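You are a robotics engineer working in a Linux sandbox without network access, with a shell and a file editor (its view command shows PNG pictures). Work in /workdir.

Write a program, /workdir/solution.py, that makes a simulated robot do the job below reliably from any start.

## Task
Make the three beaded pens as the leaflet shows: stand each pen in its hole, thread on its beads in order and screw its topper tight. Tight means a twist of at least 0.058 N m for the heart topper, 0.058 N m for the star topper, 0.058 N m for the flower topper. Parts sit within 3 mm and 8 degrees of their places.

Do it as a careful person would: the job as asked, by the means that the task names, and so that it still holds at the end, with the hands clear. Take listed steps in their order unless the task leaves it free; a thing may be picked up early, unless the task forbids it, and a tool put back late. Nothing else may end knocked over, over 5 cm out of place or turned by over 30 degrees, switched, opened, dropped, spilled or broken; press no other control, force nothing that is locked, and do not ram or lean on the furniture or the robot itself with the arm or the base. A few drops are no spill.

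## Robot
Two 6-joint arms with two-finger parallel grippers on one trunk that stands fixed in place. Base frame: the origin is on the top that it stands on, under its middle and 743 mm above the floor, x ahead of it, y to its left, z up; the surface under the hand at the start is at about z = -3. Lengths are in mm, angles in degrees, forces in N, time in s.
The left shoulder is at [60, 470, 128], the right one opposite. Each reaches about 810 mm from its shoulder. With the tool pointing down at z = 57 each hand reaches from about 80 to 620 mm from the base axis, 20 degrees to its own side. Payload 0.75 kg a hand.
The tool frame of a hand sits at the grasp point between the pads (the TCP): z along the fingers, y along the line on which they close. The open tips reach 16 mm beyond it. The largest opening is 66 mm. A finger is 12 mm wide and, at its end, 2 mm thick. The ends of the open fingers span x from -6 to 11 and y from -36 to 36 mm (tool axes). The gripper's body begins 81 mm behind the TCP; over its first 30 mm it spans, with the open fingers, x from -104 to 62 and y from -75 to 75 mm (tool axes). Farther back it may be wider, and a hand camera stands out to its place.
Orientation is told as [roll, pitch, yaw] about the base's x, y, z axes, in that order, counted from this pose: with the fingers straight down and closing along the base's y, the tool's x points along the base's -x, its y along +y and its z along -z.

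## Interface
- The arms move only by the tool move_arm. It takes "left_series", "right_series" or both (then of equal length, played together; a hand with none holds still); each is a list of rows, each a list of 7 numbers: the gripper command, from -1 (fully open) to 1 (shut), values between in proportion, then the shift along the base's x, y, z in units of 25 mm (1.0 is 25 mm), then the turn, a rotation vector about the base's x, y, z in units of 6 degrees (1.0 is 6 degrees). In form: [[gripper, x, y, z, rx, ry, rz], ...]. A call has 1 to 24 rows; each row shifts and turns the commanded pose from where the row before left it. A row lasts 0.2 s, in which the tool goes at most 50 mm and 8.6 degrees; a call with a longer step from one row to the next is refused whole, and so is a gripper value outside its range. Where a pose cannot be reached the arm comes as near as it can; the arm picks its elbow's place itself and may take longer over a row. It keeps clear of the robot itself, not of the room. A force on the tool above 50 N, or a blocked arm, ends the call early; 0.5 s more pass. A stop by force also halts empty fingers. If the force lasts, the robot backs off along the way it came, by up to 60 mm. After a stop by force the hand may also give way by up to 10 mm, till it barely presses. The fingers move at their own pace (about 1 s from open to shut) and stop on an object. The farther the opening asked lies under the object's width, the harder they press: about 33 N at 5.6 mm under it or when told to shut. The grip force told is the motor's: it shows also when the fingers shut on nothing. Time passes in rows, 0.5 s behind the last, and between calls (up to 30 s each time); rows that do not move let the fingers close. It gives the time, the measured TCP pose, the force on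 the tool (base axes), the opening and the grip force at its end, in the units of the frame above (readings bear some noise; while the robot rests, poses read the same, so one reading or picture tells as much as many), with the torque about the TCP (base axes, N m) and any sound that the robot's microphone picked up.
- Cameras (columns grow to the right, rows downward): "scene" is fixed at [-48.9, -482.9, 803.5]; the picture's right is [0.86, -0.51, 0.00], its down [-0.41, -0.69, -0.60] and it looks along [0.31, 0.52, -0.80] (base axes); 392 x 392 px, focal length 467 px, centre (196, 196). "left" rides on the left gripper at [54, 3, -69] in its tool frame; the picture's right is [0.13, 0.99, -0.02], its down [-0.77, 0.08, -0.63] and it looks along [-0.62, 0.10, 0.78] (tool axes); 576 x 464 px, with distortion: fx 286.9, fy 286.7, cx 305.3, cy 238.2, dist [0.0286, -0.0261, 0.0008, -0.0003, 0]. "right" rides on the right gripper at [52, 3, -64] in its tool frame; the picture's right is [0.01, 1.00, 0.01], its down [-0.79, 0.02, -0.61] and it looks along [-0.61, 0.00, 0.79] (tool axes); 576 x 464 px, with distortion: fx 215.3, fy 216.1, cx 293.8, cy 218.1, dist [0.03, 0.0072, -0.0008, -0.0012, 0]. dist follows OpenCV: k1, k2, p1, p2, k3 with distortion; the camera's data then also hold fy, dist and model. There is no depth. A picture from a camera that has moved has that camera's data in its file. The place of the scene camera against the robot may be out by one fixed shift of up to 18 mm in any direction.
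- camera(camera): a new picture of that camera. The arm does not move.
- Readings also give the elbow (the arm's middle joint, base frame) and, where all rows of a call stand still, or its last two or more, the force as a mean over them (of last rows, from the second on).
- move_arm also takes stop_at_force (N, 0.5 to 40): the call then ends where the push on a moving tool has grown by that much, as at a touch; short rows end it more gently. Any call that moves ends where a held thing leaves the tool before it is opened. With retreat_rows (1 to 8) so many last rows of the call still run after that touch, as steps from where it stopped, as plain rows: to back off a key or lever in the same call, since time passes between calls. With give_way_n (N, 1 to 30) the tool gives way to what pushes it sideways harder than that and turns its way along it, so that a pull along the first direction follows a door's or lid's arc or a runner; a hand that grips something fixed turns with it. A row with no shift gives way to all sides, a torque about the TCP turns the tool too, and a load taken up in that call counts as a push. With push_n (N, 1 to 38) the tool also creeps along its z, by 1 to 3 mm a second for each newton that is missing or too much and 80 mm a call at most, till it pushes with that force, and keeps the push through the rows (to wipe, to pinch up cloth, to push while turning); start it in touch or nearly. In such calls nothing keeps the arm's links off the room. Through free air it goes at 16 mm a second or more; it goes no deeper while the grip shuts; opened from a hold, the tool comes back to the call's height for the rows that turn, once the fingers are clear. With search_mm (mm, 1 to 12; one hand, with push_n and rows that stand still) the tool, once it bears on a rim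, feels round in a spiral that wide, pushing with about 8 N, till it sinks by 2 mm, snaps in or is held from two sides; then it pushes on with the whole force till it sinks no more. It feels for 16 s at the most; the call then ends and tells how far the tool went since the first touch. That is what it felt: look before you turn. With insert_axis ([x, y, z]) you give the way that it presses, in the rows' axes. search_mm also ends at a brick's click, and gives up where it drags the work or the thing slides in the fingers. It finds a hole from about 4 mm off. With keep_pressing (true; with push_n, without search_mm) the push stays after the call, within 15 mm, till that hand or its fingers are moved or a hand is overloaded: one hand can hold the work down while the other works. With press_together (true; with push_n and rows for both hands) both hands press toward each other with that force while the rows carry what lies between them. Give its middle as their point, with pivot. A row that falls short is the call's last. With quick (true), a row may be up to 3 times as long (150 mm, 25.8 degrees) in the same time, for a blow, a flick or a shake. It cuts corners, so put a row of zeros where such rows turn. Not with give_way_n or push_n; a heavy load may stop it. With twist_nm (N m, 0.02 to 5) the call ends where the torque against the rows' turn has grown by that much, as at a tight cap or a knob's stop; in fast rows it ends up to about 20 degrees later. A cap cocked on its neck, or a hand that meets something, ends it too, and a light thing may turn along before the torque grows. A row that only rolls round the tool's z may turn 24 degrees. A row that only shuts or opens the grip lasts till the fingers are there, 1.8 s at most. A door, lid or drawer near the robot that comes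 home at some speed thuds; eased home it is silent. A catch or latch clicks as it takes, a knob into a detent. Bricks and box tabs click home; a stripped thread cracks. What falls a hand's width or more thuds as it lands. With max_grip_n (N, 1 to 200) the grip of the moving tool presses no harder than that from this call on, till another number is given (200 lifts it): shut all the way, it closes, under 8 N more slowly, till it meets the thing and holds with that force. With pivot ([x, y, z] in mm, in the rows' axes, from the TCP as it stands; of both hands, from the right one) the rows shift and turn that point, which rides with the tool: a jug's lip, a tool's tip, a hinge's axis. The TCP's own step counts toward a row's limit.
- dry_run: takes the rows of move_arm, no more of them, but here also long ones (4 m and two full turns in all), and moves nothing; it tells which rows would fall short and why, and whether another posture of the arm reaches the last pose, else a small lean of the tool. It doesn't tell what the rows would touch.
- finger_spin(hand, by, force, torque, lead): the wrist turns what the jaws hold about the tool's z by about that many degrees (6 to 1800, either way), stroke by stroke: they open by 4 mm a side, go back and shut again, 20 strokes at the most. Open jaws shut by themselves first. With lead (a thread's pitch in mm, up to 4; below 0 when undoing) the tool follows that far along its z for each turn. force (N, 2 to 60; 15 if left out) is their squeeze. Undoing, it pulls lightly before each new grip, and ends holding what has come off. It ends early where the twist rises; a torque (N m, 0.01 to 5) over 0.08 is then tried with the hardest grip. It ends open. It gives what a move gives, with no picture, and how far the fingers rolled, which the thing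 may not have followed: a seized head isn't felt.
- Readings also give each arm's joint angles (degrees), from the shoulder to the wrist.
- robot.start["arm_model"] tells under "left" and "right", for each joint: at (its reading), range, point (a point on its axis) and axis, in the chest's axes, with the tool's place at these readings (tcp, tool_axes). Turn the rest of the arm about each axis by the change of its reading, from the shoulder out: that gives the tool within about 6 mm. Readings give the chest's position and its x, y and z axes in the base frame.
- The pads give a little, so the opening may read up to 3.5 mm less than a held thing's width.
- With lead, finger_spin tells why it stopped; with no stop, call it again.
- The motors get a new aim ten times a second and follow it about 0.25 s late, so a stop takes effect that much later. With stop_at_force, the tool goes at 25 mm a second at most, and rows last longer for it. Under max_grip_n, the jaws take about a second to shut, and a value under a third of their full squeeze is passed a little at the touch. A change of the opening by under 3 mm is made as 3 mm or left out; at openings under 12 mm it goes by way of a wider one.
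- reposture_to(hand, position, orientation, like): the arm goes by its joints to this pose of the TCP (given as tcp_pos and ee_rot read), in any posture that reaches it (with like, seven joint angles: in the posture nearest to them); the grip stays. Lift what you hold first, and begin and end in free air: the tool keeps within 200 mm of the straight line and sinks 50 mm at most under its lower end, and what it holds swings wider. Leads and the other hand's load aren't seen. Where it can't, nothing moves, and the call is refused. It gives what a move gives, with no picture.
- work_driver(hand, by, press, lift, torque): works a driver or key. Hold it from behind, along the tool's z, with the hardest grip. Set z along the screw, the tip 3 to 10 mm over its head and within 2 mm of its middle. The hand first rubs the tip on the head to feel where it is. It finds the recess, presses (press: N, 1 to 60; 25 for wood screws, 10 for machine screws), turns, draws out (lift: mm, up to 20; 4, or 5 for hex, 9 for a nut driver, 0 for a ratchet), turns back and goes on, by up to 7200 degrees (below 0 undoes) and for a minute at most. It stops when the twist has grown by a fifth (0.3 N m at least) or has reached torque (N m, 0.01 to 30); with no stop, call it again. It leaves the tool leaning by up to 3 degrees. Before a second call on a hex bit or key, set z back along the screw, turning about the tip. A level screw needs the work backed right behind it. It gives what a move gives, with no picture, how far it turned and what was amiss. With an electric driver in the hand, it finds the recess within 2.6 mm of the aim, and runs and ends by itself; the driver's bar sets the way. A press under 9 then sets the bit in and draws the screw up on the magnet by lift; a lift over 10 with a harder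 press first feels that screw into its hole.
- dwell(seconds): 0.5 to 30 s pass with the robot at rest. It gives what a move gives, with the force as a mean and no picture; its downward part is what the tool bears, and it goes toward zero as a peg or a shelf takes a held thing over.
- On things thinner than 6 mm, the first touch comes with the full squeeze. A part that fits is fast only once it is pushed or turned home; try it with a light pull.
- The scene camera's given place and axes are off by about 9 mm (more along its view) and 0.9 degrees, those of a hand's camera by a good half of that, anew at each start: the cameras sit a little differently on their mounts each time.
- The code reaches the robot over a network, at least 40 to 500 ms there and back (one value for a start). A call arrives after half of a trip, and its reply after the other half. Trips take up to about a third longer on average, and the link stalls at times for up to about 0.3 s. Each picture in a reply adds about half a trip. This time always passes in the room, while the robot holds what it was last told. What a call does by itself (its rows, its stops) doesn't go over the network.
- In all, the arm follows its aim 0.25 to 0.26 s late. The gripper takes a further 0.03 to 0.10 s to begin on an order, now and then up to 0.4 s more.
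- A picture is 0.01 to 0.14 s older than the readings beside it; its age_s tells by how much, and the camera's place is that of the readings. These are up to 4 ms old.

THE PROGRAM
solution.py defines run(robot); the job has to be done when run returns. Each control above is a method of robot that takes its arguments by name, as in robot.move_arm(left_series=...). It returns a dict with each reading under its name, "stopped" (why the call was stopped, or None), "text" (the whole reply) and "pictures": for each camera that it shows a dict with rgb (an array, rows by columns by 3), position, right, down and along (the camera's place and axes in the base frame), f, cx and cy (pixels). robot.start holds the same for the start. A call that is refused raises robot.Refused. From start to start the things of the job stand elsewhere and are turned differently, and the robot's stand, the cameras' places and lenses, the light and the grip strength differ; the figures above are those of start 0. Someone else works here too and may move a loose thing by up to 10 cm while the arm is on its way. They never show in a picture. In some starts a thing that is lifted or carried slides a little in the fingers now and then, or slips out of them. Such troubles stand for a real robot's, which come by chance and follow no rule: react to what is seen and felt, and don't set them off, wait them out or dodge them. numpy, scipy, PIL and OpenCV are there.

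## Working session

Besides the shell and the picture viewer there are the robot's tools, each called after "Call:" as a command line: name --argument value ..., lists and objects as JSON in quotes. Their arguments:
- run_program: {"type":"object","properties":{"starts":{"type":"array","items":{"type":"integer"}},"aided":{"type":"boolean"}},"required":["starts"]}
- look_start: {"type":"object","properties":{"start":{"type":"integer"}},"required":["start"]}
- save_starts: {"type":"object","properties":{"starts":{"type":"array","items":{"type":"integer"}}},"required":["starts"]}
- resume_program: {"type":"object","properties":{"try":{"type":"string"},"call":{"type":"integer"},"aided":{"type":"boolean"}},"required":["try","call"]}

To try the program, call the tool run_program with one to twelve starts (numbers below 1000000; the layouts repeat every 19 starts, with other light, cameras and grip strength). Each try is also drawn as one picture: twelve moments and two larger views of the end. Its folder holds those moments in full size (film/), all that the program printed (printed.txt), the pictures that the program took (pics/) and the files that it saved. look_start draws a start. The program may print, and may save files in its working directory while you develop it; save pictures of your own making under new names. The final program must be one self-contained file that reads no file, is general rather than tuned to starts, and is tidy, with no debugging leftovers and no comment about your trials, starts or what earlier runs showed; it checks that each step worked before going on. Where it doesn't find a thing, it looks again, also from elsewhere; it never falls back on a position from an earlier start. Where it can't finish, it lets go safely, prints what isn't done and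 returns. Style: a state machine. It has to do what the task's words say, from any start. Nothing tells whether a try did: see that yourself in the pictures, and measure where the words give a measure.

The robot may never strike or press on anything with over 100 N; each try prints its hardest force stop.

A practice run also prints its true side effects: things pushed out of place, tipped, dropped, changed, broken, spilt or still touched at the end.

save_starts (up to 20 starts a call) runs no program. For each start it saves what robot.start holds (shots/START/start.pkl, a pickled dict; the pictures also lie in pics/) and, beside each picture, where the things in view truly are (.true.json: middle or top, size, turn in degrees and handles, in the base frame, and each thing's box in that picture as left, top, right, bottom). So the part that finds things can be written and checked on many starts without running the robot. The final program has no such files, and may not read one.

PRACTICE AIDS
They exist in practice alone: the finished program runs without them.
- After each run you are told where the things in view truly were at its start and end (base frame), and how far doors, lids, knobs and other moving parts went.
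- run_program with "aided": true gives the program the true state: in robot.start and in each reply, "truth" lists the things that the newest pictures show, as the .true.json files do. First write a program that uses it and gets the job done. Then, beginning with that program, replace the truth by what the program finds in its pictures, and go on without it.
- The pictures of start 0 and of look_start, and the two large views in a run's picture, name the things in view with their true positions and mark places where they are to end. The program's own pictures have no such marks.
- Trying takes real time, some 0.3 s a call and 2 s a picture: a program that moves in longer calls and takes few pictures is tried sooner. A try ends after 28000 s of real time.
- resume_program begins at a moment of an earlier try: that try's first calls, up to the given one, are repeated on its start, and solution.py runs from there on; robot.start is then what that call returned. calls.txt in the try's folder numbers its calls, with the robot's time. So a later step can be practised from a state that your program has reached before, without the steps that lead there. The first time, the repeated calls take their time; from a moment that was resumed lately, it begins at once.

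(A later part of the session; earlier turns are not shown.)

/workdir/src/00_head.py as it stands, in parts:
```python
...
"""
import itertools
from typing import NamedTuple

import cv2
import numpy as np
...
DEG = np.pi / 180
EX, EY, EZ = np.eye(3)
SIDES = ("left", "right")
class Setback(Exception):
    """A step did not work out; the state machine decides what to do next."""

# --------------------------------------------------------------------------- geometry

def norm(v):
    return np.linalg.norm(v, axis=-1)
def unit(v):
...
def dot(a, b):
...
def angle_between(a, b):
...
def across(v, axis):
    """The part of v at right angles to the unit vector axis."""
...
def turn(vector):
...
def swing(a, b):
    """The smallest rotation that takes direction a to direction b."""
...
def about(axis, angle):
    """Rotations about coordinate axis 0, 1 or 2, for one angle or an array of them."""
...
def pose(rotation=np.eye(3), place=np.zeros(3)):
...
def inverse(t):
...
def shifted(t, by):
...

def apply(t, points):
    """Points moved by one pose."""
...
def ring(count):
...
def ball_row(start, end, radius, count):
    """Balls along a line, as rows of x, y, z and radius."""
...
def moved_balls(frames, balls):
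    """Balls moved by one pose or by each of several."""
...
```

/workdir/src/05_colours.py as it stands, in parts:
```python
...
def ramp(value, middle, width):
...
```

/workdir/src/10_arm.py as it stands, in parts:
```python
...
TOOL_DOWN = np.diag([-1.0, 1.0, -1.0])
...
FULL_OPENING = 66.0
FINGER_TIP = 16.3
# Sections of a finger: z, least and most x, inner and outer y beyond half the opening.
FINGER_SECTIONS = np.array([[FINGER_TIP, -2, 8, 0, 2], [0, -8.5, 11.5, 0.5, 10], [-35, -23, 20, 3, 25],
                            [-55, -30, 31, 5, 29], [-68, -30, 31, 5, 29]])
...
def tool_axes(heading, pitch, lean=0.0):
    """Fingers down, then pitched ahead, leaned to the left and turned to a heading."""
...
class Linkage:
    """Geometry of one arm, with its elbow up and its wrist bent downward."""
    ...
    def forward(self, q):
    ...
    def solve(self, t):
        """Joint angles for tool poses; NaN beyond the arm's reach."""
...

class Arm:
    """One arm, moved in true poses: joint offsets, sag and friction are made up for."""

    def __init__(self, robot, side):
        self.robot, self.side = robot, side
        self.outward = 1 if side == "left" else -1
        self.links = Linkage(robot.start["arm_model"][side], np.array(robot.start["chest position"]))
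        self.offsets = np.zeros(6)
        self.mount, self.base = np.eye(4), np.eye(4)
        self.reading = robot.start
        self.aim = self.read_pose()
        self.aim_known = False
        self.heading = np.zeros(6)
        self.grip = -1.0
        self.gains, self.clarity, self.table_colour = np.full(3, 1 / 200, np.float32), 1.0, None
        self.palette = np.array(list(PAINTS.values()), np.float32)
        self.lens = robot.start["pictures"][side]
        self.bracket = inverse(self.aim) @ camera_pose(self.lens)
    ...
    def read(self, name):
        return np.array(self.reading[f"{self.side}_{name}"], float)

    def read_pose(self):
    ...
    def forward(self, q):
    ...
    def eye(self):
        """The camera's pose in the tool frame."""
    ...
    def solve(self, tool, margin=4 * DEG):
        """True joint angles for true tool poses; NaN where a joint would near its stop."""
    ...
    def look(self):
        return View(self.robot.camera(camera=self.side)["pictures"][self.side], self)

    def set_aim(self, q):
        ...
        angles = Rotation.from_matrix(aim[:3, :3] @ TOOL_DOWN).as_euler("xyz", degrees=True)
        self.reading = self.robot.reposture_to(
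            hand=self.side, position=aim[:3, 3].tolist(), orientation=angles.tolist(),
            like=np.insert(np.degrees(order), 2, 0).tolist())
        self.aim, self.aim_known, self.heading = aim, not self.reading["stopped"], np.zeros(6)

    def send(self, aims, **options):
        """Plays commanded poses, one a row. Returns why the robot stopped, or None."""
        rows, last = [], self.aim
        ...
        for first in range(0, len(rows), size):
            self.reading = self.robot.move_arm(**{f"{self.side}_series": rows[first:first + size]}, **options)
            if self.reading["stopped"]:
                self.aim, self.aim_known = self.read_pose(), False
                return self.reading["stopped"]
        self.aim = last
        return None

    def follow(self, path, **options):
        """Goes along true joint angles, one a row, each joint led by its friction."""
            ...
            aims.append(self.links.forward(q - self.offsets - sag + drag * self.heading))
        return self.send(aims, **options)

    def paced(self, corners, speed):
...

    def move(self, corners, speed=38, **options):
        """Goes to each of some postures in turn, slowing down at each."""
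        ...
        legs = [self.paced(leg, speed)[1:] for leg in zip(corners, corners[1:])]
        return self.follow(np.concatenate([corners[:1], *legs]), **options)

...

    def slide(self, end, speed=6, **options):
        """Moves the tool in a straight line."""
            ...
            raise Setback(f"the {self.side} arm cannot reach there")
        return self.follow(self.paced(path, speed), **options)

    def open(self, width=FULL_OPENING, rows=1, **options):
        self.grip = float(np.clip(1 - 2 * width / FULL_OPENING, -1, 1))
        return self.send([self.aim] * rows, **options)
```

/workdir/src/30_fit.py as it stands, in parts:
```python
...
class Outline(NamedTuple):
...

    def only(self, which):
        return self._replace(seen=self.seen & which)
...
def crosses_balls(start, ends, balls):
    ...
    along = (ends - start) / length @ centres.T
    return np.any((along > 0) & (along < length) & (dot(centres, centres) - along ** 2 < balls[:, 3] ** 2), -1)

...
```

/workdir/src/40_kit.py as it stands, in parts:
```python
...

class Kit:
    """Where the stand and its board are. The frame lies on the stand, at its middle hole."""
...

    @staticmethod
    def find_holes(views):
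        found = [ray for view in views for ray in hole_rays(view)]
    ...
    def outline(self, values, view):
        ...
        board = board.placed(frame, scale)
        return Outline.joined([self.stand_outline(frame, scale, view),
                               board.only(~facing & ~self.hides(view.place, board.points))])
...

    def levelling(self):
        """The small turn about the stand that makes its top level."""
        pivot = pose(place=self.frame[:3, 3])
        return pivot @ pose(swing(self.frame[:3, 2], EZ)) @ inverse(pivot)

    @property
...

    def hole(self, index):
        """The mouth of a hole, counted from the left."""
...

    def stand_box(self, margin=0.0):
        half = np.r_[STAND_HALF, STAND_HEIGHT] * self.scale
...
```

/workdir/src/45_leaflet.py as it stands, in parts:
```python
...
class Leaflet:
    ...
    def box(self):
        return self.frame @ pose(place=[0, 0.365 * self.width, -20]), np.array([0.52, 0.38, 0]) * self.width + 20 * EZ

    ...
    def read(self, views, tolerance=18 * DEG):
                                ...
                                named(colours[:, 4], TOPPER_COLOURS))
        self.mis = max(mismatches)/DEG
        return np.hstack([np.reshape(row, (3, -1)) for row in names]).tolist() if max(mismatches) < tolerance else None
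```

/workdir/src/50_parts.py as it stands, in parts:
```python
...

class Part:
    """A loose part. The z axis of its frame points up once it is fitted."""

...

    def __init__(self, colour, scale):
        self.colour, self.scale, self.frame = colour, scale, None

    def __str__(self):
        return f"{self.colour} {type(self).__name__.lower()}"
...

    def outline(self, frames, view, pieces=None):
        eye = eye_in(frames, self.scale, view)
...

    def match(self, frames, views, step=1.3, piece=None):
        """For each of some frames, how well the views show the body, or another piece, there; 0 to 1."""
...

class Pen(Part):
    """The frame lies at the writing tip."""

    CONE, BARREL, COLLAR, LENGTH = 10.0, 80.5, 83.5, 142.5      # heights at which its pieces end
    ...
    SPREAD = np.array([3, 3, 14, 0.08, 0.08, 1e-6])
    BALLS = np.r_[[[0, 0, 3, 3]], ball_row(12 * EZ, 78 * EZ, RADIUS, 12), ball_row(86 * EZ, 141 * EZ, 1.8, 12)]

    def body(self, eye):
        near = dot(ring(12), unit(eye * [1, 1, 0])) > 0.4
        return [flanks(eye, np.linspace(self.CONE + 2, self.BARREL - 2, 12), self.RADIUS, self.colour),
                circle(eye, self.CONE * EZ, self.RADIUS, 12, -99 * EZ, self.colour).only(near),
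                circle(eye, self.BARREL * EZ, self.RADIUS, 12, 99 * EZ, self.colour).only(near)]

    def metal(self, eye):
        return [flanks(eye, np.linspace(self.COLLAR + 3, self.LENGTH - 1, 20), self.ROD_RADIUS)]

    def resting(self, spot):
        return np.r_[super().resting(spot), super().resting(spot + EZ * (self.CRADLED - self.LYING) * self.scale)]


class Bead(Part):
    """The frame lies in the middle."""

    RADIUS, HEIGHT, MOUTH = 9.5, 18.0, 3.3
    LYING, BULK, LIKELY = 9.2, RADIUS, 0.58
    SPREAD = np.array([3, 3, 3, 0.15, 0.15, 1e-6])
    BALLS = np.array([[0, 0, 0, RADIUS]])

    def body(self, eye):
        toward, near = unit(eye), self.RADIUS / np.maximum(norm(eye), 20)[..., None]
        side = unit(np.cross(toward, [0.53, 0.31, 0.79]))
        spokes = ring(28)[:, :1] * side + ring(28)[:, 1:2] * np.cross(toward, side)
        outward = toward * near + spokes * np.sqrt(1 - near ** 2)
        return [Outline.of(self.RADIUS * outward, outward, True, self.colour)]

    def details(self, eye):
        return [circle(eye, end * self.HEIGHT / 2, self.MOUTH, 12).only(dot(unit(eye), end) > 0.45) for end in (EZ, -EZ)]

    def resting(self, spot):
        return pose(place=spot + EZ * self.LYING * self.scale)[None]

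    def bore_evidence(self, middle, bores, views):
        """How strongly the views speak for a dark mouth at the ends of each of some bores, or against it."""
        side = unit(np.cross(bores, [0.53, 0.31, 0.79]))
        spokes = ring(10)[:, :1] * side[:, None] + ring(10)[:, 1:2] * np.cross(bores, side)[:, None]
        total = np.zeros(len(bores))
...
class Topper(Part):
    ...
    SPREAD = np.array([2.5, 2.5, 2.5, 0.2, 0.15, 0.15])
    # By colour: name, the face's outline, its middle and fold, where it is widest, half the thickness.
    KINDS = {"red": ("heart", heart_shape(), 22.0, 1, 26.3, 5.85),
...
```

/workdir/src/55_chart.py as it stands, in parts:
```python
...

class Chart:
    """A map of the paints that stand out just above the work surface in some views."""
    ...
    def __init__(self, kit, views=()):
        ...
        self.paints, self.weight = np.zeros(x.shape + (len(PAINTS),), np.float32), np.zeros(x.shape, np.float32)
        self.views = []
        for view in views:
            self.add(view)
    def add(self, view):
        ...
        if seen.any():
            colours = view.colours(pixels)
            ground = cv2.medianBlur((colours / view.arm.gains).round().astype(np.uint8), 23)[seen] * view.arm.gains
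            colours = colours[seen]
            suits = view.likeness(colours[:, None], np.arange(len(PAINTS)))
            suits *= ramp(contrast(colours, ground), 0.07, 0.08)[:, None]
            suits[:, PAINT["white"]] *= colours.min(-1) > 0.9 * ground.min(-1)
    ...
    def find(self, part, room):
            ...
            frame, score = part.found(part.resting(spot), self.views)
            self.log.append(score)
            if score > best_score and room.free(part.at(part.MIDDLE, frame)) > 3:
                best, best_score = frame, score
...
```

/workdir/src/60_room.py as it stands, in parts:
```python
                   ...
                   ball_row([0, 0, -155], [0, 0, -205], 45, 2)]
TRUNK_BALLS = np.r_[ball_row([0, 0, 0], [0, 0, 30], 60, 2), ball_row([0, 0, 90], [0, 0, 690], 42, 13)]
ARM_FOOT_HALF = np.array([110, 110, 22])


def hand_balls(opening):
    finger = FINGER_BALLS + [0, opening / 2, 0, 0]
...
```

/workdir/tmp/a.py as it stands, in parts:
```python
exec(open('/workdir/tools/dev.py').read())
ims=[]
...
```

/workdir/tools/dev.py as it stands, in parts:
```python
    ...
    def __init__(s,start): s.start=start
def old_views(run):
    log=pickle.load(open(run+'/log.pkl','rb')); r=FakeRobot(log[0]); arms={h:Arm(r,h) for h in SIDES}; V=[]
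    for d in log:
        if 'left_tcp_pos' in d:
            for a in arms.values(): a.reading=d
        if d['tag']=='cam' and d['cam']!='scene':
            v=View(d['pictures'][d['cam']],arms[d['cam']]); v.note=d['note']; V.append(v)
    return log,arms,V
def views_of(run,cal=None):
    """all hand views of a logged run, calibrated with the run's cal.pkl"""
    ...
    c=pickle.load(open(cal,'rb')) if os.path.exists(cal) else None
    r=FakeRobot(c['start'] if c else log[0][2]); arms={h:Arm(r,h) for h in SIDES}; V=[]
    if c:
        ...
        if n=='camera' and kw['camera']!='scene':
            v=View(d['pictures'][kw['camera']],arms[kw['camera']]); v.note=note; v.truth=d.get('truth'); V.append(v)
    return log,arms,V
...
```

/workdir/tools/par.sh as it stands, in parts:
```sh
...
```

View /workdir/tmp/m.png

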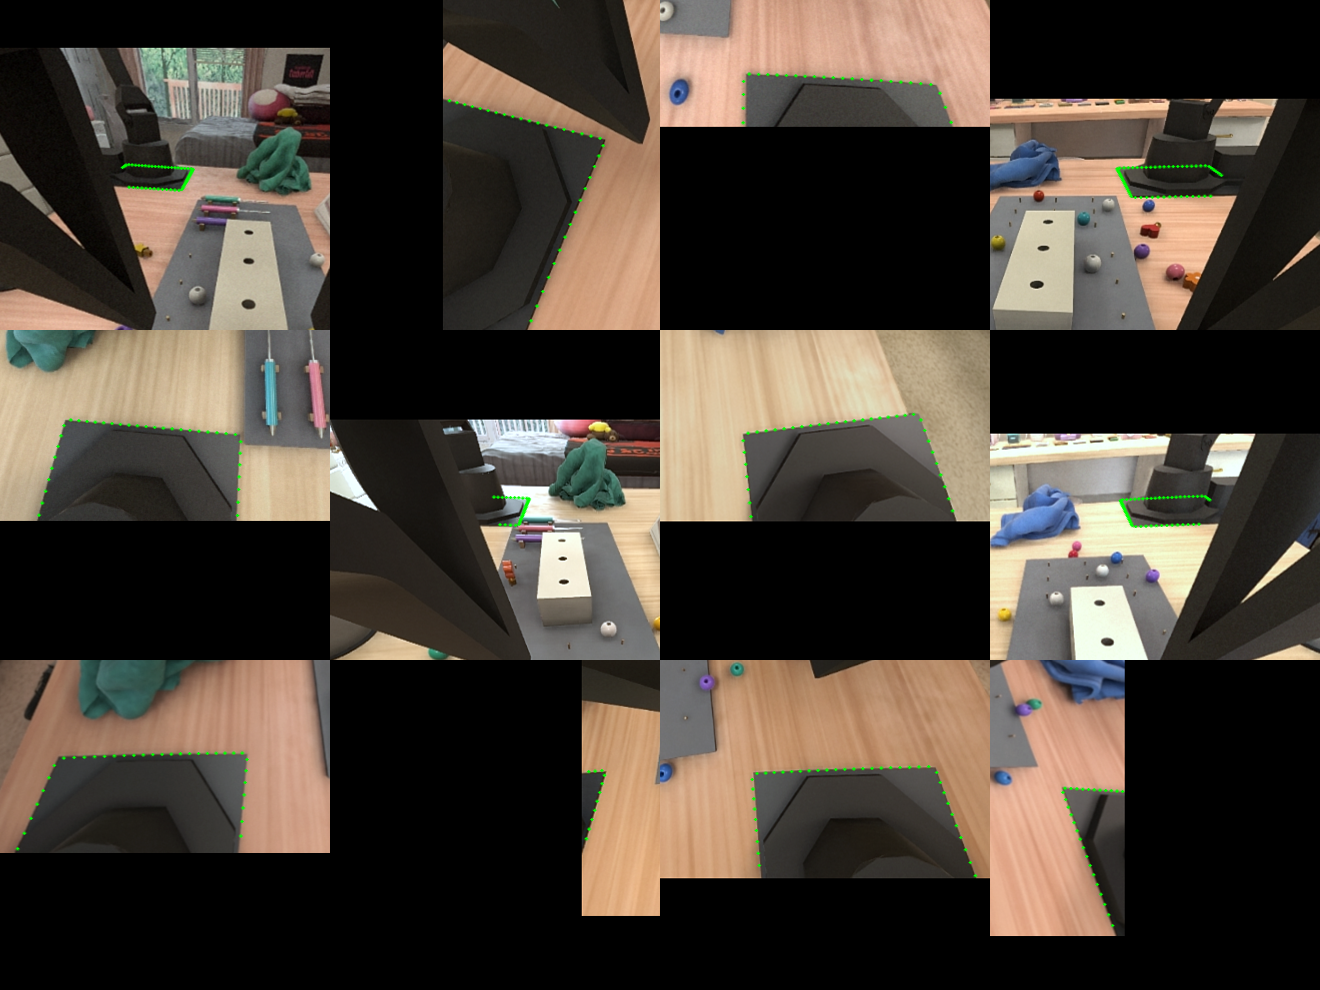

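```bash
cd /workdir && python3 - <<'EOF'
p='/workdir/src/00_head.py'; s=open(p).read()
s=s.replace("import itertools\n","import itertools\nfrom dataclasses import dataclass\nfrom enum import Enum, auto\n")
s=s.replace('''

# --------------------------------------------------------------------------- geometry''','''

class Stopped(Setback):
    """The robot cut a move short."""


# --------------------------------------------------------------------------- geometry''')
s=s.replace('''def apply(t, points):''','''def turned(t, rotation, pivot):
    return pose(rotation, pivot - rotation @ pivot) @ t


def apply(t, points):''')
open(p,'w').write(s)

p='/workdir/src/10_arm.py'; s=open(p).read()
s=s.replace('''class Arm:
    """One arm, moved in true poses: joint offsets, sag and friction are made up for."""

    def __init__(self, robot, side):
        self.robot, self.side = robot, side
        self.outward = 1 if side == "left" else -1
        self.links = Linkage(robot.start["arm_model"][side], np.array(robot.start["chest position"]))
        self.offsets = np.zeros(6)
        self.mount, self.base = np.eye(4), np.eye(4)
        self.reading = robot.start
''','''class Body:
    """The line to the robot, with its newest readings and its two arms."""

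    def __init__(self, robot):
        self.robot, self.reading = robot, robot.start
        self.arms = [Arm(self, side) for side in SIDES]

    def call(self, name, **arguments):
        try:
            return getattr(self.robot, name)(**arguments)
        except self.robot.Refused as refusal:
            raise Setback(f"the robot refused {name}: {refusal}") from None

    def order(self, name, **arguments):
        """A call that moves. A stop leaves the commanded poses unknown."""
        self.reading = self.call(name, **arguments)
        if self.reading["stopped"]:
            for arm in self.arms:
                arm.aim, arm.aim_known = arm.read_pose(), False
            raise Stopped(f"the robot stopped: {self.reading['stopped']}")


class Arm:
    """One arm, moved in true poses: joint offsets, sag and friction are made up for."""

    def __init__(self, body, side):
        self.body, self.side = body, side
        self.outward = 1 if side == "left" else -1
        self.links = Linkage(body.reading["arm_model"][side], np.array(body.reading["chest position"]))
        self.offsets = np.zeros(6)
        self.mount, self.base = np.eye(4), np.eye(4)
''')
s=s.replace('self.lens = robot.start["pictures"][side]','self.lens = body.reading["pictures"][side]')
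s=s.replace('''        self.grip = -1.0
''','''        self.grip = -1.0
        self.load, self.hold = None, None       # the part in the fingers, and its frame in the tool's
''')
s=s.replace('np.array(self.reading[f"','np.array(self.body.reading[f"')
s=s.replace('self.robot.camera(camera=self.side)','self.body.call("camera", camera=self.side)')
s=s.replace('''        self.reading = self.robot.reposture_to(
            hand=self.side, position=aim[:3, 3].tolist(), orientation=angles.tolist(),
            like=np.insert(np.degrees(order), 2, 0).tolist())
        self.aim, self.aim_known, self.heading = aim, not self.reading["stopped"], np.zeros(6)
''','''        self.body.order("reposture_to", hand=self.side, position=aim[:3, 3].tolist(), orientation=angles.tolist(),
                        like=np.insert(np.degrees(order), 2, 0).tolist())
        self.aim, self.aim_known, self.heading = aim, True, np.zeros(6)
''')
s=s.replace('''"""Plays commanded poses, one a row. Returns why the robot stopped, or None."""''','''"""Plays commanded poses, one a row."""''')
s=s.replace('''            self.reading = self.robot.move_arm(**{f"{self.side}_series": rows[first:first + size]}, **options)
            if self.reading["stopped"]:
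                self.aim, self.aim_known = self.read_pose(), False
                return self.reading["stopped"]
        self.aim = last
        return None
''','''            self.body.order("move_arm", **{f"{self.side}_series": rows[first:first + size]}, **options)
        self.aim = last
''')
s=s.replace("def follow(self, path, **options):","def follow(self, path):").replace("        return self.send(aims, **options)","        self.send(aims)")
s=s.replace("def move(self, corners, speed=38, **options):","def move(self, corners, speed=38):").replace("        return self.follow(np.concatenate([corners[:1], *legs]), **options)","        self.follow(np.concatenate([corners[:1], *legs]))")
s=s.replace("def slide(self, end, speed=6, **options):","def slide(self, end, speed=8):").replace("        return self.follow(self.paced(path, speed), **options)","        self.follow(self.paced(path, speed))")
s=s.replace('''    def open(self, width=FULL_OPENING, rows=1, **options):
        self.grip = float(np.clip(1 - 2 * width / FULL_OPENING, -1, 1))
        return self.send([self.aim] * rows, **options)
''','''    def open(self, width=FULL_OPENING, **options):
        """Sets the fingers' opening and waits till they stand still."""
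        self.grip = float(np.clip(1 - 2 * width / FULL_OPENING, -1, 1))
        for _ in range(4):
            before = self.opening
            self.send([self.aim] * 2, **options)
            if min(abs(self.opening - width), abs(self.opening - before)) < 1.5:
                return

    def shut_on(self, width, force=200):
        """Shuts the fingers and tells whether they then hold something of about a width."""
        self.open(0, max_grip_n=force)
        return -4.5 < self.opening - width < 2.5

    @property
    def twist(self):
        """The torque in N m with which the hand turns clockwise, with the wrist's friction."""
        return -self.read("moment") @ self.read_pose()[:3, 2]

    def strain(self, q):
        """How awkward postures are; infinite for those out of reach."""
        cost = (0.7 * np.abs(q[..., 3]) + 0.35 * np.abs(q[..., 5]) + 2 * np.maximum(q[..., 4] - 1.9, 0)
                + 3 * np.maximum(self.links.crank + 0.8 - q[..., 2], 0) + 4 * np.maximum(0.6 - q[..., 4], 0))
        return np.where(np.isfinite(cost), cost, np.inf)
''')
s=s.replace('''        self.lens = body.reading["pictures"][side]
        self.bracket = inverse(self.aim) @ camera_pose(self.lens)
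''','''        self.bracket = inverse(self.aim) @ camera_pose(body.reading["pictures"][side])
''')
open(p,'w').write(s)

p='/workdir/src/30_fit.py'; s=open(p).read()
s=s.replace("(along < length) &","(along < length + balls[:, 3]) &")
s=s.replace('''    def only(self, which):''','''    def shifted(self, by):
        return self._replace(points=self.points + by)

    def only(self, which):''')
open(p,'w').write(s)

p='/workdir/src/50_parts.py'; s=open(p).read()
s=s.replace('''class Part:
    """A loose part.''','''class Hold(NamedTuple):
    """Ways to pinch a part at one point."""

    point: np.ndarray
    closings: np.ndarray    # lines on which the fingers may close
    width: float
    costs: np.ndarray


class Part:
    """A loose part.''')
s=s.replace('''
    def __init__(self, colour, scale):
        self.colour, self.scale, self.frame = colour, scale, None
''','''    ENTRY = 0.0                 # height of the end that meets its seat
    PUSHED, ENOUGH = 0.0, 0.0   # how far it is led onto its seat, and from how far on it may be let go
    PLAY = 0.0                  # how far off the seat's line it may be there

    def __init__(self, colour, scale):
        self.colour, self.scale, self.frame = colour, scale, None
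        self.fitted_in = None   # the seat that it is on
        self.last_seen = None
''')
s=s.replace('''    def match(self, frames, views''','''    def holds(self):
        """The ways to pinch it as it lies."""
        raise NotImplementedError

    def ways_up(self):
        """The frames that describe it equally well."""
        return [self.frame]

    def squared(self, hold):
        """Its frame in the tool's once the pads have pressed it straight."""
        return hold

    def lose(self):
        self.last_seen = self.last_seen if self.frame is None else self.middle
        self.frame = self.fitted_in = None

    def match(self, frames, views''')
s=s.replace('''class Pen(Part):
    """The frame lies at the writing tip."""
''','''class Hole(Part):
    """A hole of the stand, as a pen's seat. The frame lies in its mouth and moves with the stand."""

    DEPTH, MOUTH = 36.0, 0.0
    WOBBLE = np.array([2, 2, 1e-6, 1e-6, 1e-6, 0.02])
    BALLS = ball_row(-100 * EY, 100 * EY, 0, 3)

    def __init__(self, kit, index):
        self.kit, self.offset = kit, pose(place=EY * (1 - index) * HOLE_PITCH * kit.scale)
        self.colour, self.scale = "any", kit.scale

    @property
    def frame(self):
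        return self.kit.frame @ self.offset

    def put(self, frame):
        self.kit.frame = frame @ inverse(self.offset)

    def body(self, eye):
        middle = self.offset[:3, 3] / self.scale
        return [stand_outline(eye + middle).shifted(-middle)]

    def swayed(self):
        """The frames into which a touch may have brought it."""
        return self.nudged(self.frame, np.random.default_rng(0).normal(size=(60, 6)) * self.WOBBLE
                           * np.linspace(0, 2, 60)[:, None])


class Pen(Part):
    """The frame lies at the writing tip. A standing pen is the seat of its beads and its topper."""
''')
s=s.replace('''    BALLS = np.r_[[[0, 0, 3, 3]], ball_row(12 * EZ, 78 * EZ, RADIUS, 12), ball_row(86 * EZ, 141 * EZ, 1.8, 12)]

    def body(self, eye):
        near = dot(ring(12), unit(eye * [1, 1, 0])) > 0.4
        return [flanks(eye, np.linspace(self.CONE + 2, self.BARREL - 2, 12), self.RADIUS, self.colour),
                circle(eye, self.CONE * EZ, self.RADIUS, 12, -99 * EZ, self.colour).only(near),
                circle(eye, self.BARREL * EZ, self.RADIUS, 12, 99 * EZ, self.colour).only(near)]

    def metal(self, eye):
        return [flanks(eye, np.linspace(self.COLLAR + 3, self.LENGTH - 1, 20), self.ROD_RADIUS)]
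''','''    BALLS = np.r_[[[0, 0, 3, 3]], ball_row(12 * EZ, 78 * EZ, RADIUS, 12), ball_row(86 * EZ, 141 * EZ, 1.8, 12)]
    PUSHED, ENOUGH, PLAY = 23.0, 15.0, 2.5
    MOUTH, WOBBLE = LENGTH, np.array([1, 1, 1, 0.02, 0.02, 1e-6])

    def __init__(self, colour, scale):
        super().__init__(colour, scale)
        self.beads = []

    def bead_height(self, level):
        return self.COLLAR + Bead.HEIGHT * (level + 0.5)

    def riding(self, height):
        """The frame of something on the rod."""
        return self.frame @ pose(place=EZ * height * self.scale)

    def put(self, frame):
        self.frame = frame
        for level, bead in enumerate(self.beads):
            bead.frame = self.riding(self.bead_height(level))

    def swayed(self):
        """The ways in which it may lean in its hole."""
        leans = np.array(list(itertools.product(np.linspace(-3, 3, 11) * DEG, repeat=2)))
        half = pose(place=-EZ * Hole.DEPTH / 2 * self.scale)
        return self.fitted_in.frame @ half @ pose(turn(np.c_[leans, 0 * leans[:, 0]])) @ half

    def cradle_balls(self):
        """Balls round the two cradles that it lies in."""
        side = unit(np.cross(self.axis, EZ))
        return np.concatenate([ball_row(self.at(height) - EZ * drop - 7 * side, self.at(height) - EZ * drop + 7 * side, 4.5, 3)
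                               for height in (20.5, 72) for drop in (2, 9)])

    def body(self, eye):
        near = dot(ring(12), unit(eye * [1, 1, 0])) > 0.4
        foot = Hole.DEPTH if self.fitted_in else self.CONE
        edges = [flanks(eye, np.linspace(foot + 2, self.BARREL - 3, 12), self.RADIUS, self.colour),
                 circle(eye, self.CONE * EZ, self.RADIUS, 12, -99 * EZ, self.colour).only(near & (not self.fitted_in)),
                 circle(eye, self.BARREL * EZ, self.RADIUS, 12, 99 * EZ, self.colour).only(near & (not self.beads))]
        for level, bead in enumerate(self.beads):
            edge = bead.body(eye - self.bead_height(level) * EZ)[0]
            free = (np.abs(edge.outward[..., 2]) < 0.5) | (edge.outward[..., 2] > 0) & (bead is self.beads[-1])
            edges.append(edge.shifted(self.bead_height(level) * EZ).only(free))
        return edges

    def metal(self, eye):
        bare = self.bead_height(len(self.beads) - 0.5) + 2
        return [flanks(eye, np.arange(self.LENGTH - 1, bare, -2.5), self.ROD_RADIUS)]

    def holds(self):
        rolls = np.array([0, -20, 20]) * DEG
        closings = turn(np.outer(rolls, self.axis)) @ unit(np.cross(self.axis, EZ))
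        return [Hold(self.at(height), closings, 2 * self.RADIUS * self.scale, 2 * np.abs(rolls) + cost)
                for height, cost in ((54, 0), (48, 0.3), (62, 0.3))]

    def squared(self, hold):
        return turned(hold, swing(hold[:3, 2], across(hold[:3, 2], EY)), PINCH)
''')
s=s.replace('''    BALLS = np.array([[0, 0, 0, RADIUS]])
''','''    BALLS = np.array([[0, 0, 0, RADIUS]])
    ENTRY, PUSHED, ENOUGH, PLAY = -HEIGHT / 2, 11.0, 6.0, 2.0
''')
s=s.replace('''    def bore_evidence(''','''    def holds(self):
        level = ring(16)[:8] @ about(2, np.arctan2(self.axis[1], self.axis[0])).T
        closings = unit(np.concatenate([level + rise * EZ for rise in (0, -0.25, 0.25)]))
        closings = closings[np.abs(closings @ self.axis) < 0.4]
        return [Hold(self.middle, closings, 2 * self.RADIUS * self.scale,
                     3 * np.abs(closings @ self.axis) + 2 * np.abs(closings[:, 2]))]

    def ways_up(self):
        return [self.frame, self.frame @ pose(about(0, np.pi))]

    def bore_evidence(''')
s=s.replace('''    # By colour: name, the face''','''    PUSHED, ENOUGH, PLAY = 6.0, 2.2, 1.6
    RESTS, SEATED = 4.0, 5.0    # how far the rod is in the socket before the thread takes, and at the end
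    # By colour: name, the face''')
s=s.rstrip('\n')+'''

    def holds(self):
        holds = [Hold(self.at(self.widest), self.frame[None, :3, 0], self.width * self.scale, np.full(1, 0.5)),
                 Hold(self.at(self.MIDDLE + 1), self.frame[None, :3, 1], 2 * self.LYING * self.scale, np.zeros(1))]
        return [hold for hold in holds if abs(hold.closings[0, 2]) < 0.6]

    def squared(self, hold):
        pressed = hold[:3, np.abs(hold[1, :2]).argmax()]
        return turned(hold, swing(pressed, EY * np.sign(pressed[1])), PINCH)

'''
open(p,'w').write(s)

p='/workdir/src/10_arm.py'; s=open(p).read()
s=s.replace("FINGER_TIP = 16.3\n","FINGER_TIP = 16.3\nPINCH = np.array([2.0, 0, 9.5])     # where in the tool frame small things are held\n")
open(p,'w').write(s)

p='/workdir/src/40_kit.py'; s=open(p).read()
a=s.index("    @staticmethod\n    def stand_outline"); b=s.index("    def outline(self")
s=s[:a]+s[b:]
s=s.replace('''class Kit:''','''def stand_outline(eye):
    holes = [circle(eye, EY * k * HOLE_PITCH, HOLE_RADIUS, 16) for k in (1, 0, -1)]
    foot, facing = rectangle(eye, STAND_HALF, 0.6 - STAND_HEIGHT, 6)
    return Outline.joined([*holes, rectangle(eye, STAND_HALF, 0, 16)[0], foot.only(facing)])


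class Kit:''')
s=s.replace("self.stand_outline(frame, scale, view)","stand_outline(eye_in(frame, scale, view)).placed(frame, scale)")
a=s.index("    def hole(self"); b=s.index("    def stand_box")
s=s[:a]+s[b:]
s=s.replace('''    def levelling(self):
        """The small turn about the stand that makes its top level."""
        pivot = pose(place=self.frame[:3, 3])
        return pivot @ pose(swing(self.frame[:3, 2], EZ)) @ inverse(pivot)
''','''    def level(self):
        """Takes the stand's top as level. Returns the small turn that this means for all else."""
        change = turned(np.eye(4), swing(self.frame[:3, 2], EZ), self.frame[:3, 3])
        self.frame, self.board_frame = change @ self.frame, change @ self.board_frame
        return change
''')
open(p,'w').write(s)

p='/workdir/src/60_room.py'; s=open(p).read()
s=s.replace('''TRUNK_BALLS = np.r_[ball_row([0, 0, 0], [0, 0, 30], 60, 2), ball_row([0, 0, 90], [0, 0, 690], 42, 13)]
ARM_FOOT_HALF = np.array([110, 110, 22])
''','''TRUNK_BALLS = np.r_[ball_row([0, 0, 0], [0, 0, 30], 60, 2), ball_row([0, 0, 90], [0, 0, 690], 42, 13)]
# An arm's foot, from the point of the base plane under its shoulder.
FOOT_BALLS = ball_row([0, 0, 20], [0, 0, 130], 72, 3)
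FOOT_BOXES = np.array([[112, 108, 1], [102, 62, 11], [62, 102, 11]])
''')
open(p,'w').write(s)

p='/workdir/src/55_chart.py'; s=open(p).read()
s=s.replace('''class Chart:''','''def standing_out(view, pixels, window):
    """Colours on a grid of pixels, and how much each differs from those round it."""
    colours = view.colours(pixels)
    ground = cv2.medianBlur((colours / view.arm.gains).round().astype(np.uint8), window) * view.arm.gains
    return colours, ground, contrast(colours, ground)


def pins(kit, views, room, near):
    """Balls round the board's small pins near a point, outside all things of a room."""
    x, y = np.meshgrid(*(np.arange(-45, 45, 0.75) + middle for middle in near[:2]), indexing="ij")
    feet = np.stack([x, y, 0 * x + kit.board], -1)
    looks, marks = 0, 0
    for view, height in itertools.product(views, (3, 7)):
        points = feet + height * EZ
        seen = view.sees(points) & ~room.hides(view.place, points)
        marked = ndimage.maximum_filter(standing_out(view, view.project(points), 15)[2], 2) > 0.05
        looks, marks = looks + seen, marks + (seen & marked)
    labels, count = ndimage.label((looks >= 4) & (marks > 0.8 * looks) & (kit.floor(feet) == kit.board))
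    found = np.reshape([feet[labels == label + 1].mean(0) for label in range(count)], (-1, 3))
    found = found[room.free(found + 5 * EZ) > 1.5]
    return np.reshape([ball_row(foot + 2 * EZ, foot + 8.5 * EZ, 2, 3) for foot in found], (-1, 4))


class Chart:''')
s=s.replace('''            colours = view.colours(pixels)
            ground = cv2.medianBlur((colours / view.arm.gains).round().astype(np.uint8), 23)[seen] * view.arm.gains
            colours = colours[seen]
''','''            colours, ground, difference = (field[seen] for field in standing_out(view, pixels, 23))
''').replace("ramp(contrast(colours, ground), 0.07, 0.08)","ramp(difference, 0.07, 0.08)").replace("            self.log.append(score)\n","")
s=s.replace("        self.views = []\n","        self.views, self.given_up = [], np.zeros(x.shape, bool)\n")
s=s.rstrip('\n')+'''

    def blank(self, near, room):
        """The nearest free spot that no view has shown yet, or None; each is offered once."""
        blank = ndimage.binary_erosion((self.weight < 0.05) & ~self.given_up, np.ones((4, 4)))
        spots = self.spots[::3, ::3][blank[::3, ::3]]
        spots = spots[np.argsort(norm(spots - near))]
        for some in np.array_split(spots, len(spots) // 500 + 1):
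            for spot in some[room.free(some + 9 * EZ) > 8][:1]:
                self.given_up |= norm(self.spots - spot) < 40
                return spot
        return None

'''
open(p,'w').write(s)
p='/workdir/src/45_leaflet.py'; s=open(p).read()
s=s.replace("        self.mis = max(mismatches)/DEG\n","")
s=s.replace('''        return self.frame @ pose(place=[0, 0.365 * self.width, -20]), np.array([0.52, 0.38, 0]) * self.width + 20 * EZ''','''        """A box round the card and what lies hidden behind it."""
        return self.frame @ pose(place=[0, 0.365 * self.width, -150]), np.array([0.52, 0.38, 0]) * self.width + 150 * EZ''')
open(p,'w').write(s)
EOF
cat > src/65_scene.py <<'EOF'

# --------------------------------------------------------------------------- the work place

def cheapest(bounds, extra, limit=1200):
    """The index of the least of bounds + extra(indices) and that sum; extra is worked out only as needed."""
    order = np.argsort(bounds)[:limit]
    order = order[np.isfinite(bounds[order])]
    best, least = None, np.inf
    for first in range(0, len(order), 20):
        some = order[first:first + 20]
        if bounds[some[0]] >= least:
            break
        costs = bounds[some] + extra(some)
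        if costs.min() < least:
            best, least = some[costs.argmin()], costs.min()
    return best, least


def crowding(gaps, least, ample):
    """A cost that grows as gaps fall under ample, and is infinite under least."""
    return np.where(gaps < least, np.inf, 2.5 * np.maximum(ample - gaps, 0) / (ample - least))


def elevation(directions):
    return np.arcsin(unit(directions)[..., 2])


class Scene:
    """All that is known of the work place, with the moves and looks that keep clear of it."""

    def __init__(self, arms, kit, leaflet, heaps):
        self.arms, self.kit, self.leaflet, self.parts = arms, kit, leaflet, []
        feet = [pose(place=arm.links.shoulder * [1, 1, 0]) for arm in arms]
        self.boxes = [leaflet.box()] + [(foot, half) for foot in feet for half in FOOT_BOXES]
        self.balls = [TRUNK_BALLS, heaps] + [moved_balls(foot, FOOT_BALLS) for foot in feet]

    def other(self, arm):
        return self.arms[1 - self.arms.index(arm)]

    def nearest_first(self, point):
        return sorted(self.arms, key=lambda arm: norm(arm.links.shoulder - point))

    @staticmethod
    def carried(arm):
        """Balls round a hand and its load, in the tool frame."""
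        hand = hand_balls(arm.opening)
        return np.r_[hand, arm.load.balls(arm.hold)] if arm.load else hand

    def part_balls(self, without=(), wobble=0.0):
        held = [arm.load for arm in self.arms]
        return [part.balls() + [0, 0, 0, wobble * bool(part.fitted_in)] for part in self.parts
                if part.frame is not None and part not in held and part not in without]

    def ground(self):
        return Room(self.kit.table, [self.kit.board_box()])

    def room(self, without=(), more=(), ground=True):
        """Everything but the arms and some parts; more is a list of further balls."""
        boxes = self.boxes + [self.kit.stand_box()] + [self.kit.board_box()] * ground
        return Room(self.kit.table if ground else -np.inf, boxes, [*self.balls, *self.part_balls(without, 3), *more])

    def beside(self, arm, margin=8):
        """Balls round the other arm."""
        other = self.other(arm)
        return arm_balls(other, other.joints, self.carried(other)) + [0, 0, 0, margin]

    def go(self, arm, goal, without=()):
        """Takes an arm to a posture by a free way."""
        if not np.isfinite(goal).all():
            raise Setback(f"the {arm.side} arm cannot reach there")
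        arm.move(self.room(without, [self.beside(arm)]).route(arm, goal, self.carried(arm)))
        if not arm.aim_known:
            arm.set_aim(goal)

    def park(self, arm):
        if np.abs(arm.joints - arm.rest).max() > 5 * DEG:
            self.go(arm, arm.rest)

    def screens(self, arm):
        """What may block an arm's view."""
        other = self.other(arm)
        return Room(boxes=[self.kit.stand_box(-1.5), self.leaflet.box()],
                    balls=[TRUNK_BALLS - [0, 0, 0, 8], arm_balls(other, other.joints, hand_balls(other.opening))])

    def look(self, arm):
        view = arm.look()
        view.hiding = self.screens(arm)
        return view

    def vantage(self, arm, points, wish, distances, without=()):
        """The posture from which an arm best sees some points, and its cost.

        wish gives the cost of each direction from the points to the camera.
        """
        headings, pitches, sights, distance = np.array(list(itertools.product(
            np.arange(0, 360, 15) * DEG, np.arange(-36, 61, 12) * DEG, np.array([14, 30]) * DEG, distances))).T
        axes = tool_axes(headings, pitches)
        toward = -(axes @ about(1, -sights))[..., 2]
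        eyes = points.mean(0) + toward * distance[:, None]
        q = arm.solve(pose(axes, eyes - axes @ arm.eye[:3, 3]))
        room, screens = self.room(more=[self.beside(arm, 15)]), self.screens(arm)
        parts, hand = Room(balls=self.part_balls(without) + self.balls[1:2]), hand_balls(FULL_OPENING)

        def hindrance(some):
            hidden = np.array([np.mean(screens.hides(eye, points) | parts.hides(eye, points)) for eye in eyes[some]])
            return crowding(room.clearance(arm_balls(arm, q[some], hand)), 12, 24) + np.where(hidden > 0.6, np.inf, 8 * hidden)

        travel = np.nan_to_num(np.abs(q - arm.joints).max(-1))
        best, cost = cheapest(0.6 * arm.strain(q) + 0.3 * travel + wish(toward) + (distance - distances[0]) / 60, hindrance)
        return (None if best is None else q[best]), cost

    def watch(self, arms, points, wish, distances=(150, 185, 225, 290), without=()):
        """A view of some points from the best vantage of any of some free arms, or None."""
        arm, (q, _) = min(((arm, self.vantage(arm, points, wish, distances, without)) for arm in arms),
                          key=lambda choice: choice[1][1])
        if q is None:
            return None
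        self.go(arm, q)
        if arm.opening < FULL_OPENING - 8:
            arm.open()
        return self.look(arm)


def from_new_side(views, point, rise=50 * DEG):
    """A wish for a camera at an elevation, and away from where some views have seen a point from."""
    def wish(toward):
        same = sum(np.exp(-(angle_between(toward, view.place - point) / (40 * DEG)) ** 2) for view in views)
        return 3 * np.abs(elevation(toward) - rise) + 4 * same
    return wish

EOF
cat > src/70_plan.py <<'EOF'

# --------------------------------------------------------------------------- choosing grasps

HOVER = 38.0        # height from which a hand comes down on a part, and to which it lifts it
BACK_OFF = 42.0     # how far a hand draws back along its fingers from a standing pen


def drawn_back(tools, by=BACK_OFF):
    return tools @ pose(place=-by * EZ)


class Grasp(NamedTuple):
    arm: Arm
    frame: np.ndarray       # the part's frame
    hold: np.ndarray        # the same in the tool frame
    width: float
    opening: float
    cost: float

    @property
    def tool(self):
        return self.frame @ inverse(self.hold)


class Planner:
    """Chooses arms and poses."""

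    def __init__(self, scene):
        self.scene = scene

    def pinches(self, hold, opening):
        """Tool poses for a hold, raised a little where the fingertips would touch the surface, with their costs."""
        closings = np.r_[hold.closings, -hold.closings]
        down, pitches = unit(across(-EZ, closings)), np.arange(-56, 57, 7) * DEG
        axes = (np.stack([np.cross(closings, down), closings, down], -1)[:, None] @ about(1, pitches)).reshape(-1, 3, 3)
        tools = pose(axes, hold.point - axes @ PINCH)
        tips = moved_balls(tools, hand_balls(opening)[hand_balls(opening)[:, 2] > 0])
        lift = np.maximum(np.max(self.scene.kit.floor(tips[..., :3]) + 1.8 + tips[..., 3] - tips[..., 2], -1), 0)
        costs = (np.tile(hold.costs, 2)[:, None] + 0.5 * pitches ** 2).ravel() + 0.2 * lift
        return shifted(tools, lift[:, None] * EZ)[lift < 4.6], costs[lift < 4.6]

    def grasps(self, arm, part, pin_balls=(), failed=()):
        """The ways in which an arm can take a part, one for each way that it then sits in the fingers."""
        ground, room, found = self.scene.ground(), self.scene.room([part], pin_balls, False), []
        for hold, (slack, price) in itertools.product(part.holds(), ((16, 0), (8, 0.8))):
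            tools, costs = self.pinches(hold, hold.width + slack)
            q, above = arm.solve(tools), arm.solve(shifted(tools, HOVER * EZ))
            costs = costs + price + 0.6 * np.maximum(arm.strain(q), arm.strain(above))
            costs += sum(2 * np.exp(-(norm(tools[:, :3, 1:3].reshape(-1, 6) - tool[:3, 1:3].ravel()) / 0.4) ** 2)
                         + np.abs(tools[:, :3, 1] @ tool[:3, 1]) ** 8 for tool in failed)
            some = np.flatnonzero(np.isfinite(costs) & (np.abs(q - above).max(-1) < 0.8))
            balls = arm_balls(arm, q[some], hand_balls(hold.width + slack))
            clear = ground.clearance(balls + [0, 0, 0, 0.15] * balls[..., 3:]) > 1
            some, balls = some[clear], balls[clear]
            gaps = np.minimum(room.clearance(balls), room.clearance(balls + [0, 0, HOVER / 2, 0]))
            for tool, cost in zip(tools[some], costs[some] + crowding(gaps, 0.3, 6)):
                found += [Grasp(arm, frame, inverse(tool) @ frame, hold.width, hold.width + slack, cost)
                          for frame in part.ways_up() if np.isfinite(cost)]
        found.sort(key=lambda grasp: -grasp.cost)
        return list({tuple(np.round(np.r_[grasp.hold[:3, 2] * 9, grasp.hold[:3, 3] / 8])): grasp for grasp in found}.values())

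    def placing(self, arm, part, seat, grasps):
        """The grasp that best brings a part onto its seat, the tool's pose as it meets the seat, and the cost."""
        if not grasps:
            return None, None, np.inf
        frames = pose(about(2, np.arange(0, 360, 10) * DEG), seat.at(seat.MOUTH) - EZ * part.ENTRY * part.scale)
        tools = (frames @ inverse(np.array([grasp.hold for grasp in grasps]))[:, None]).reshape(-1, 4, 4)
        deep = shifted(tools, -part.PUSHED * EZ)
        q = np.array([arm.solve(poses) for poses in (shifted(tools, 25 * EZ), deep, drawn_back(deep))])
        costs = np.repeat([grasp.cost for grasp in grasps], len(frames)) + arm.strain(q).max(0)
        sight = elevation(tools[:, :3, :3] @ (arm.eye[:3, 3] - PINCH))
        costs += 1.5 * np.maximum(np.abs(sight - 20 * DEG) - 15 * DEG, 0)
        room, own = self.scene.room([part, seat]), Room(balls=self.scene.part_balls([part]))

        def hindrance(some):
            hand = hand_balls(max(grasps[k // len(frames)].width for k in some) + 14)
            balls = arm_balls(arm, q[:, some], hand)
            return (crowding(room.clearance(balls).min(0), 2, 12) + np.where(own.clearance(balls).min(0) < 2, np.inf, 0)
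                    + np.where(np.ptp(q[:, some], axis=0).max(-1) > 0.8, np.inf, 0))

        best, cost = cheapest(costs, hindrance)
        return (None, None, cost) if best is None else (grasps[best // len(frames)], tools[best], cost)

    def direct(self, part, seat, pin_balls=(), failed=()):
        """The best grasp that takes a part straight to its seat, or None, and its cost."""
        choices = [self.placing(arm, part, seat, self.grasps(arm, part, pin_balls, failed)) for arm in self.scene.arms]
        return min(choices, key=lambda choice: choice[2])[::2]

EOF
cat > tools/t_plan.py <<'EOF'
exec(open('/workdir/tools/dev.py').read())
for k in map(int,sys.argv[2:]):
    sc,rec,V,T=scene_of(k); pl=Planner(sc); out=[]; t0=time.time(); used=[]
    def get(kind,c):
        p=[p for p in sc.parts if isinstance(p,kind) and p.colour==c and p not in used][0]; used.append(p); return p
    pens=[get(Pen,r[0]) for r in rec]
    for lev in range(5):
        for h in ((2,1,0) if lev==0 else (0,1,2)):
            pen=pens[h]; part=pen if lev==0 else get(Bead if lev<4 else Topper,rec[h][lev]); seat=Hole(sc.kit,h) if lev==0 else pen
            g,c=pl.direct(part,seat)
            o='%s%.1f'%(g.arm.side[0] if g else '**',c)
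            if c>7: o+='(%s h%d at %s ax %s)'%(part,h,part.middle.round(),part.axis.round(1))
            out.append(o); part.fitted_in=seat
            if lev==0: pen.put(shifted(seat.frame,-36*EZ*pen.scale))
            elif lev<4: pen.beads.append(part); pen.put(pen.frame)
            else: part.frame=pen.riding(138)
    print(k,'%.0fs'%(time.time()-t0),' '.join(out),flush=True)
EOF
python3 - <<'EOF'
p='/workdir/tools/dev.py'; s=open(p).read()
a=s.index("def old_views"); b=s.index("def views_of")
s=s[:a]+s[b:]
s=s.replace("r=FakeRobot(c['start'] if c else log[0][2]); arms={h:Arm(r,h) for h in SIDES}; V=[]","body=Body(FakeRobot(c['start'] if c else log[0][2])); arms=dict(zip(SIDES,body.arms)); V=[]")
s=s.replace('''        if 'left_tcp_pos' in d:
            for a in arms.values(): a.reading=d
''','''        if 'left_tcp_pos' in d: body.reading=d
''').replace("v.truth=d.get('truth');","v.truth=d.get('truth'); v.reading=body.reading;")
s+='''
def fake_pose(a,q,opening=66):
    r=dict(a.body.reading); o=q-a.offsets; t=a.links.forward(o); h=a.side
    r.update({h+'_tcp_pos':t[:3,3],h+'_ee_rot':Rotation.from_matrix(t[:3,:3]@TOOL_DOWN).as_euler('xyz',degrees=True),h+'_joint angles':np.insert(np.degrees(o),2,0),h+'_gripper_width':opening}); a.body.reading=r
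def scene_of(k):
    arms,V,kit,P,T=survey(k); d=pickle.load(open('/workdir/tmp/parts_%d.pkl'%k,'rb'))
    sc=Scene(list(arms.values()),kit,Leaflet(P,kit),d['clutter'])
    for kind,c,f in d['parts']:
        p=globals()[kind](c,kit.scale); p.frame=f; sc.parts.append(p)
        if kind=='Pen': sc.balls.append(p.cradle_balls())
    for a in arms.values(): fake_pose(a,a.rest)
    return sc,d['recipe'],V,T
'''
open(p,'w').write(s)
EOF
tools/par.sh tools/t_plan.py
```

```text
0 4s l1.5 l1.8 l1.8 l0.7 r0.6 r0.7 r1.0 l0.4 r0.4 r4.1 r0.7 r0.4 r2.9 l2.8 r2.9
1 3s l1.8 l2.1 l2.1 r2.1 r0.5 r1.1 r0.6 l0.9 r0.8 r0.6 r0.5 r0.5 l2.9 **inf(star topper h1 at [77. 34.  3.] ax [-0.2  1.   0. ]) **inf(flower topper h2 at [ 180. -307.    3.] ax [-0.5 -0.9 -0. ])
2 4s l2.0 l1.9 l2.0 l1.1 r0.6 r0.7 r1.1 r0.9 r1.1 r0.8 r0.6 r0.8 r3.2 r4.6 r2.7
3 4s l1.8 l1.9 l1.9 r0.9 r0.5 r2.5 r0.8 r0.2 r0.5 r1.1 l0.5 r0.6 l3.2 l3.9 **inf(flower topper h2 at [190. -33.   4.] ax [ 0.1  1.  -0. ])
4 3s l2.1 l2.0 l2.0 l0.6 l0.7 r0.7 r2.3 r0.9 l0.5 r1.6 l0.5 r0.5 l3.8 l3.2 r1.2
5 4s l1.7 l1.8 l1.8 r1.5 l0.4 l1.5 r1.8 l0.3 r2.3 l0.5 r0.9 r0.6 **inf(heart topper h0 at [290.  67.   9.] ax [ 0.4 -0.9  0. ]) l2.5 r2.7
6 3s l1.9 l1.9 l1.9 r1.0 l0.9 r0.6 r1.1 r0.9 r0.7 r1.1 l0.5 r0.5 r2.6 l2.9 r2.6
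7 3s l2.0 l2.0 l2.0 r4.4 r0.9 r0.6 r0.9 r0.6 r0.5 l0.4 r0.6 r0.7 l3.0 **inf(star topper h1 at [211.  36.  17.] ax [0.1 1.  0. ]) r0.7
8 3s l1.7 l1.7 l1.8 l1.6 r0.6 r0.4 r1.9 l0.6 r0.7 r1.0 r0.5 r0.5 r2.7 l2.8 r3.8
9 4s l1.9 l1.8 l1.8 l0.4 r0.7 l0.7 r1.0 l0.5 r0.3 r1.8 r0.8 r0.4 r2.7 l2.7 r7.2(flower topper h2 at [104.  -0.  -5.] ax [-0.3 -0.9 -0. ])
10 3s l1.9 l1.8 l1.9 l1.2 l0.4 r0.4 r0.2 r1.0 l0.5 l0.9 r1.0 l0.9 **inf(heart topper h0 at [ 338. -103.   11.] ax [-0.8  0.6 -0. ]) l3.2 r2.9
11 3s l1.7 l1.9 l1.9 r0.9 l0.5 r0.8 r0.9 r0.3 r0.6 l0.8 r0.7 r2.8 r3.2 r2.9 l2.7
12 3s l1.8 l2.0 l1.9 r1.4 l0.7 r0.5 r1.3 r0.7 l0.7 r0.9 r1.1 r0.4 l3.0 l3.6 r3.5
13 4s l1.8 l2.1 l2.1 r0.7 r0.6 r2.2 r0.6 r0.4 r0.8 r0.7 r0.4 r0.7 r2.8 r3.2 **inf(flower topper h2 at [ 259. -111.   13.] ax [ 0.2  1.  -0. ])
14 3s l2.0 l2.0 l2.0 r1.2 l0.4 r1.0 r0.2 l0.7 r1.0 l0.7 r1.0 r0.6 r2.8 l3.0 r3.6
15 4s l2.1 l2.0 l2.1 r0.6 r0.6 r0.7 r0.8 r0.4 r0.6 l0.7 r0.4 r0.4 r3.3 r3.4 r2.7
16 3s l1.9 l1.8 l1.9 r0.7 r1.0 r0.8 r0.9 l0.5 r0.8 r1.2 r0.4 r0.7 r3.2 **inf(star topper h1 at [176.  91.  -0.] ax [0.8 0.6 0. ]) r2.4
17 4s l1.8 l1.8 l1.9 l0.5 l0.3 r0.5 r0.5 r0.4 r0.4 r1.8 r0.4 r0.9 r5.0 l5.0 r2.4
18 4s l1.7 l1.9 l1.8 r1.2 r0.9 r0.3 r2.7 l0.6 r0.5 l0.4 r0.8 l0.2 r2.3 l2.9 **inf(flower topper h2 at [180. -15.  10.] ax [-0.5 -0.9 -0.2])
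```

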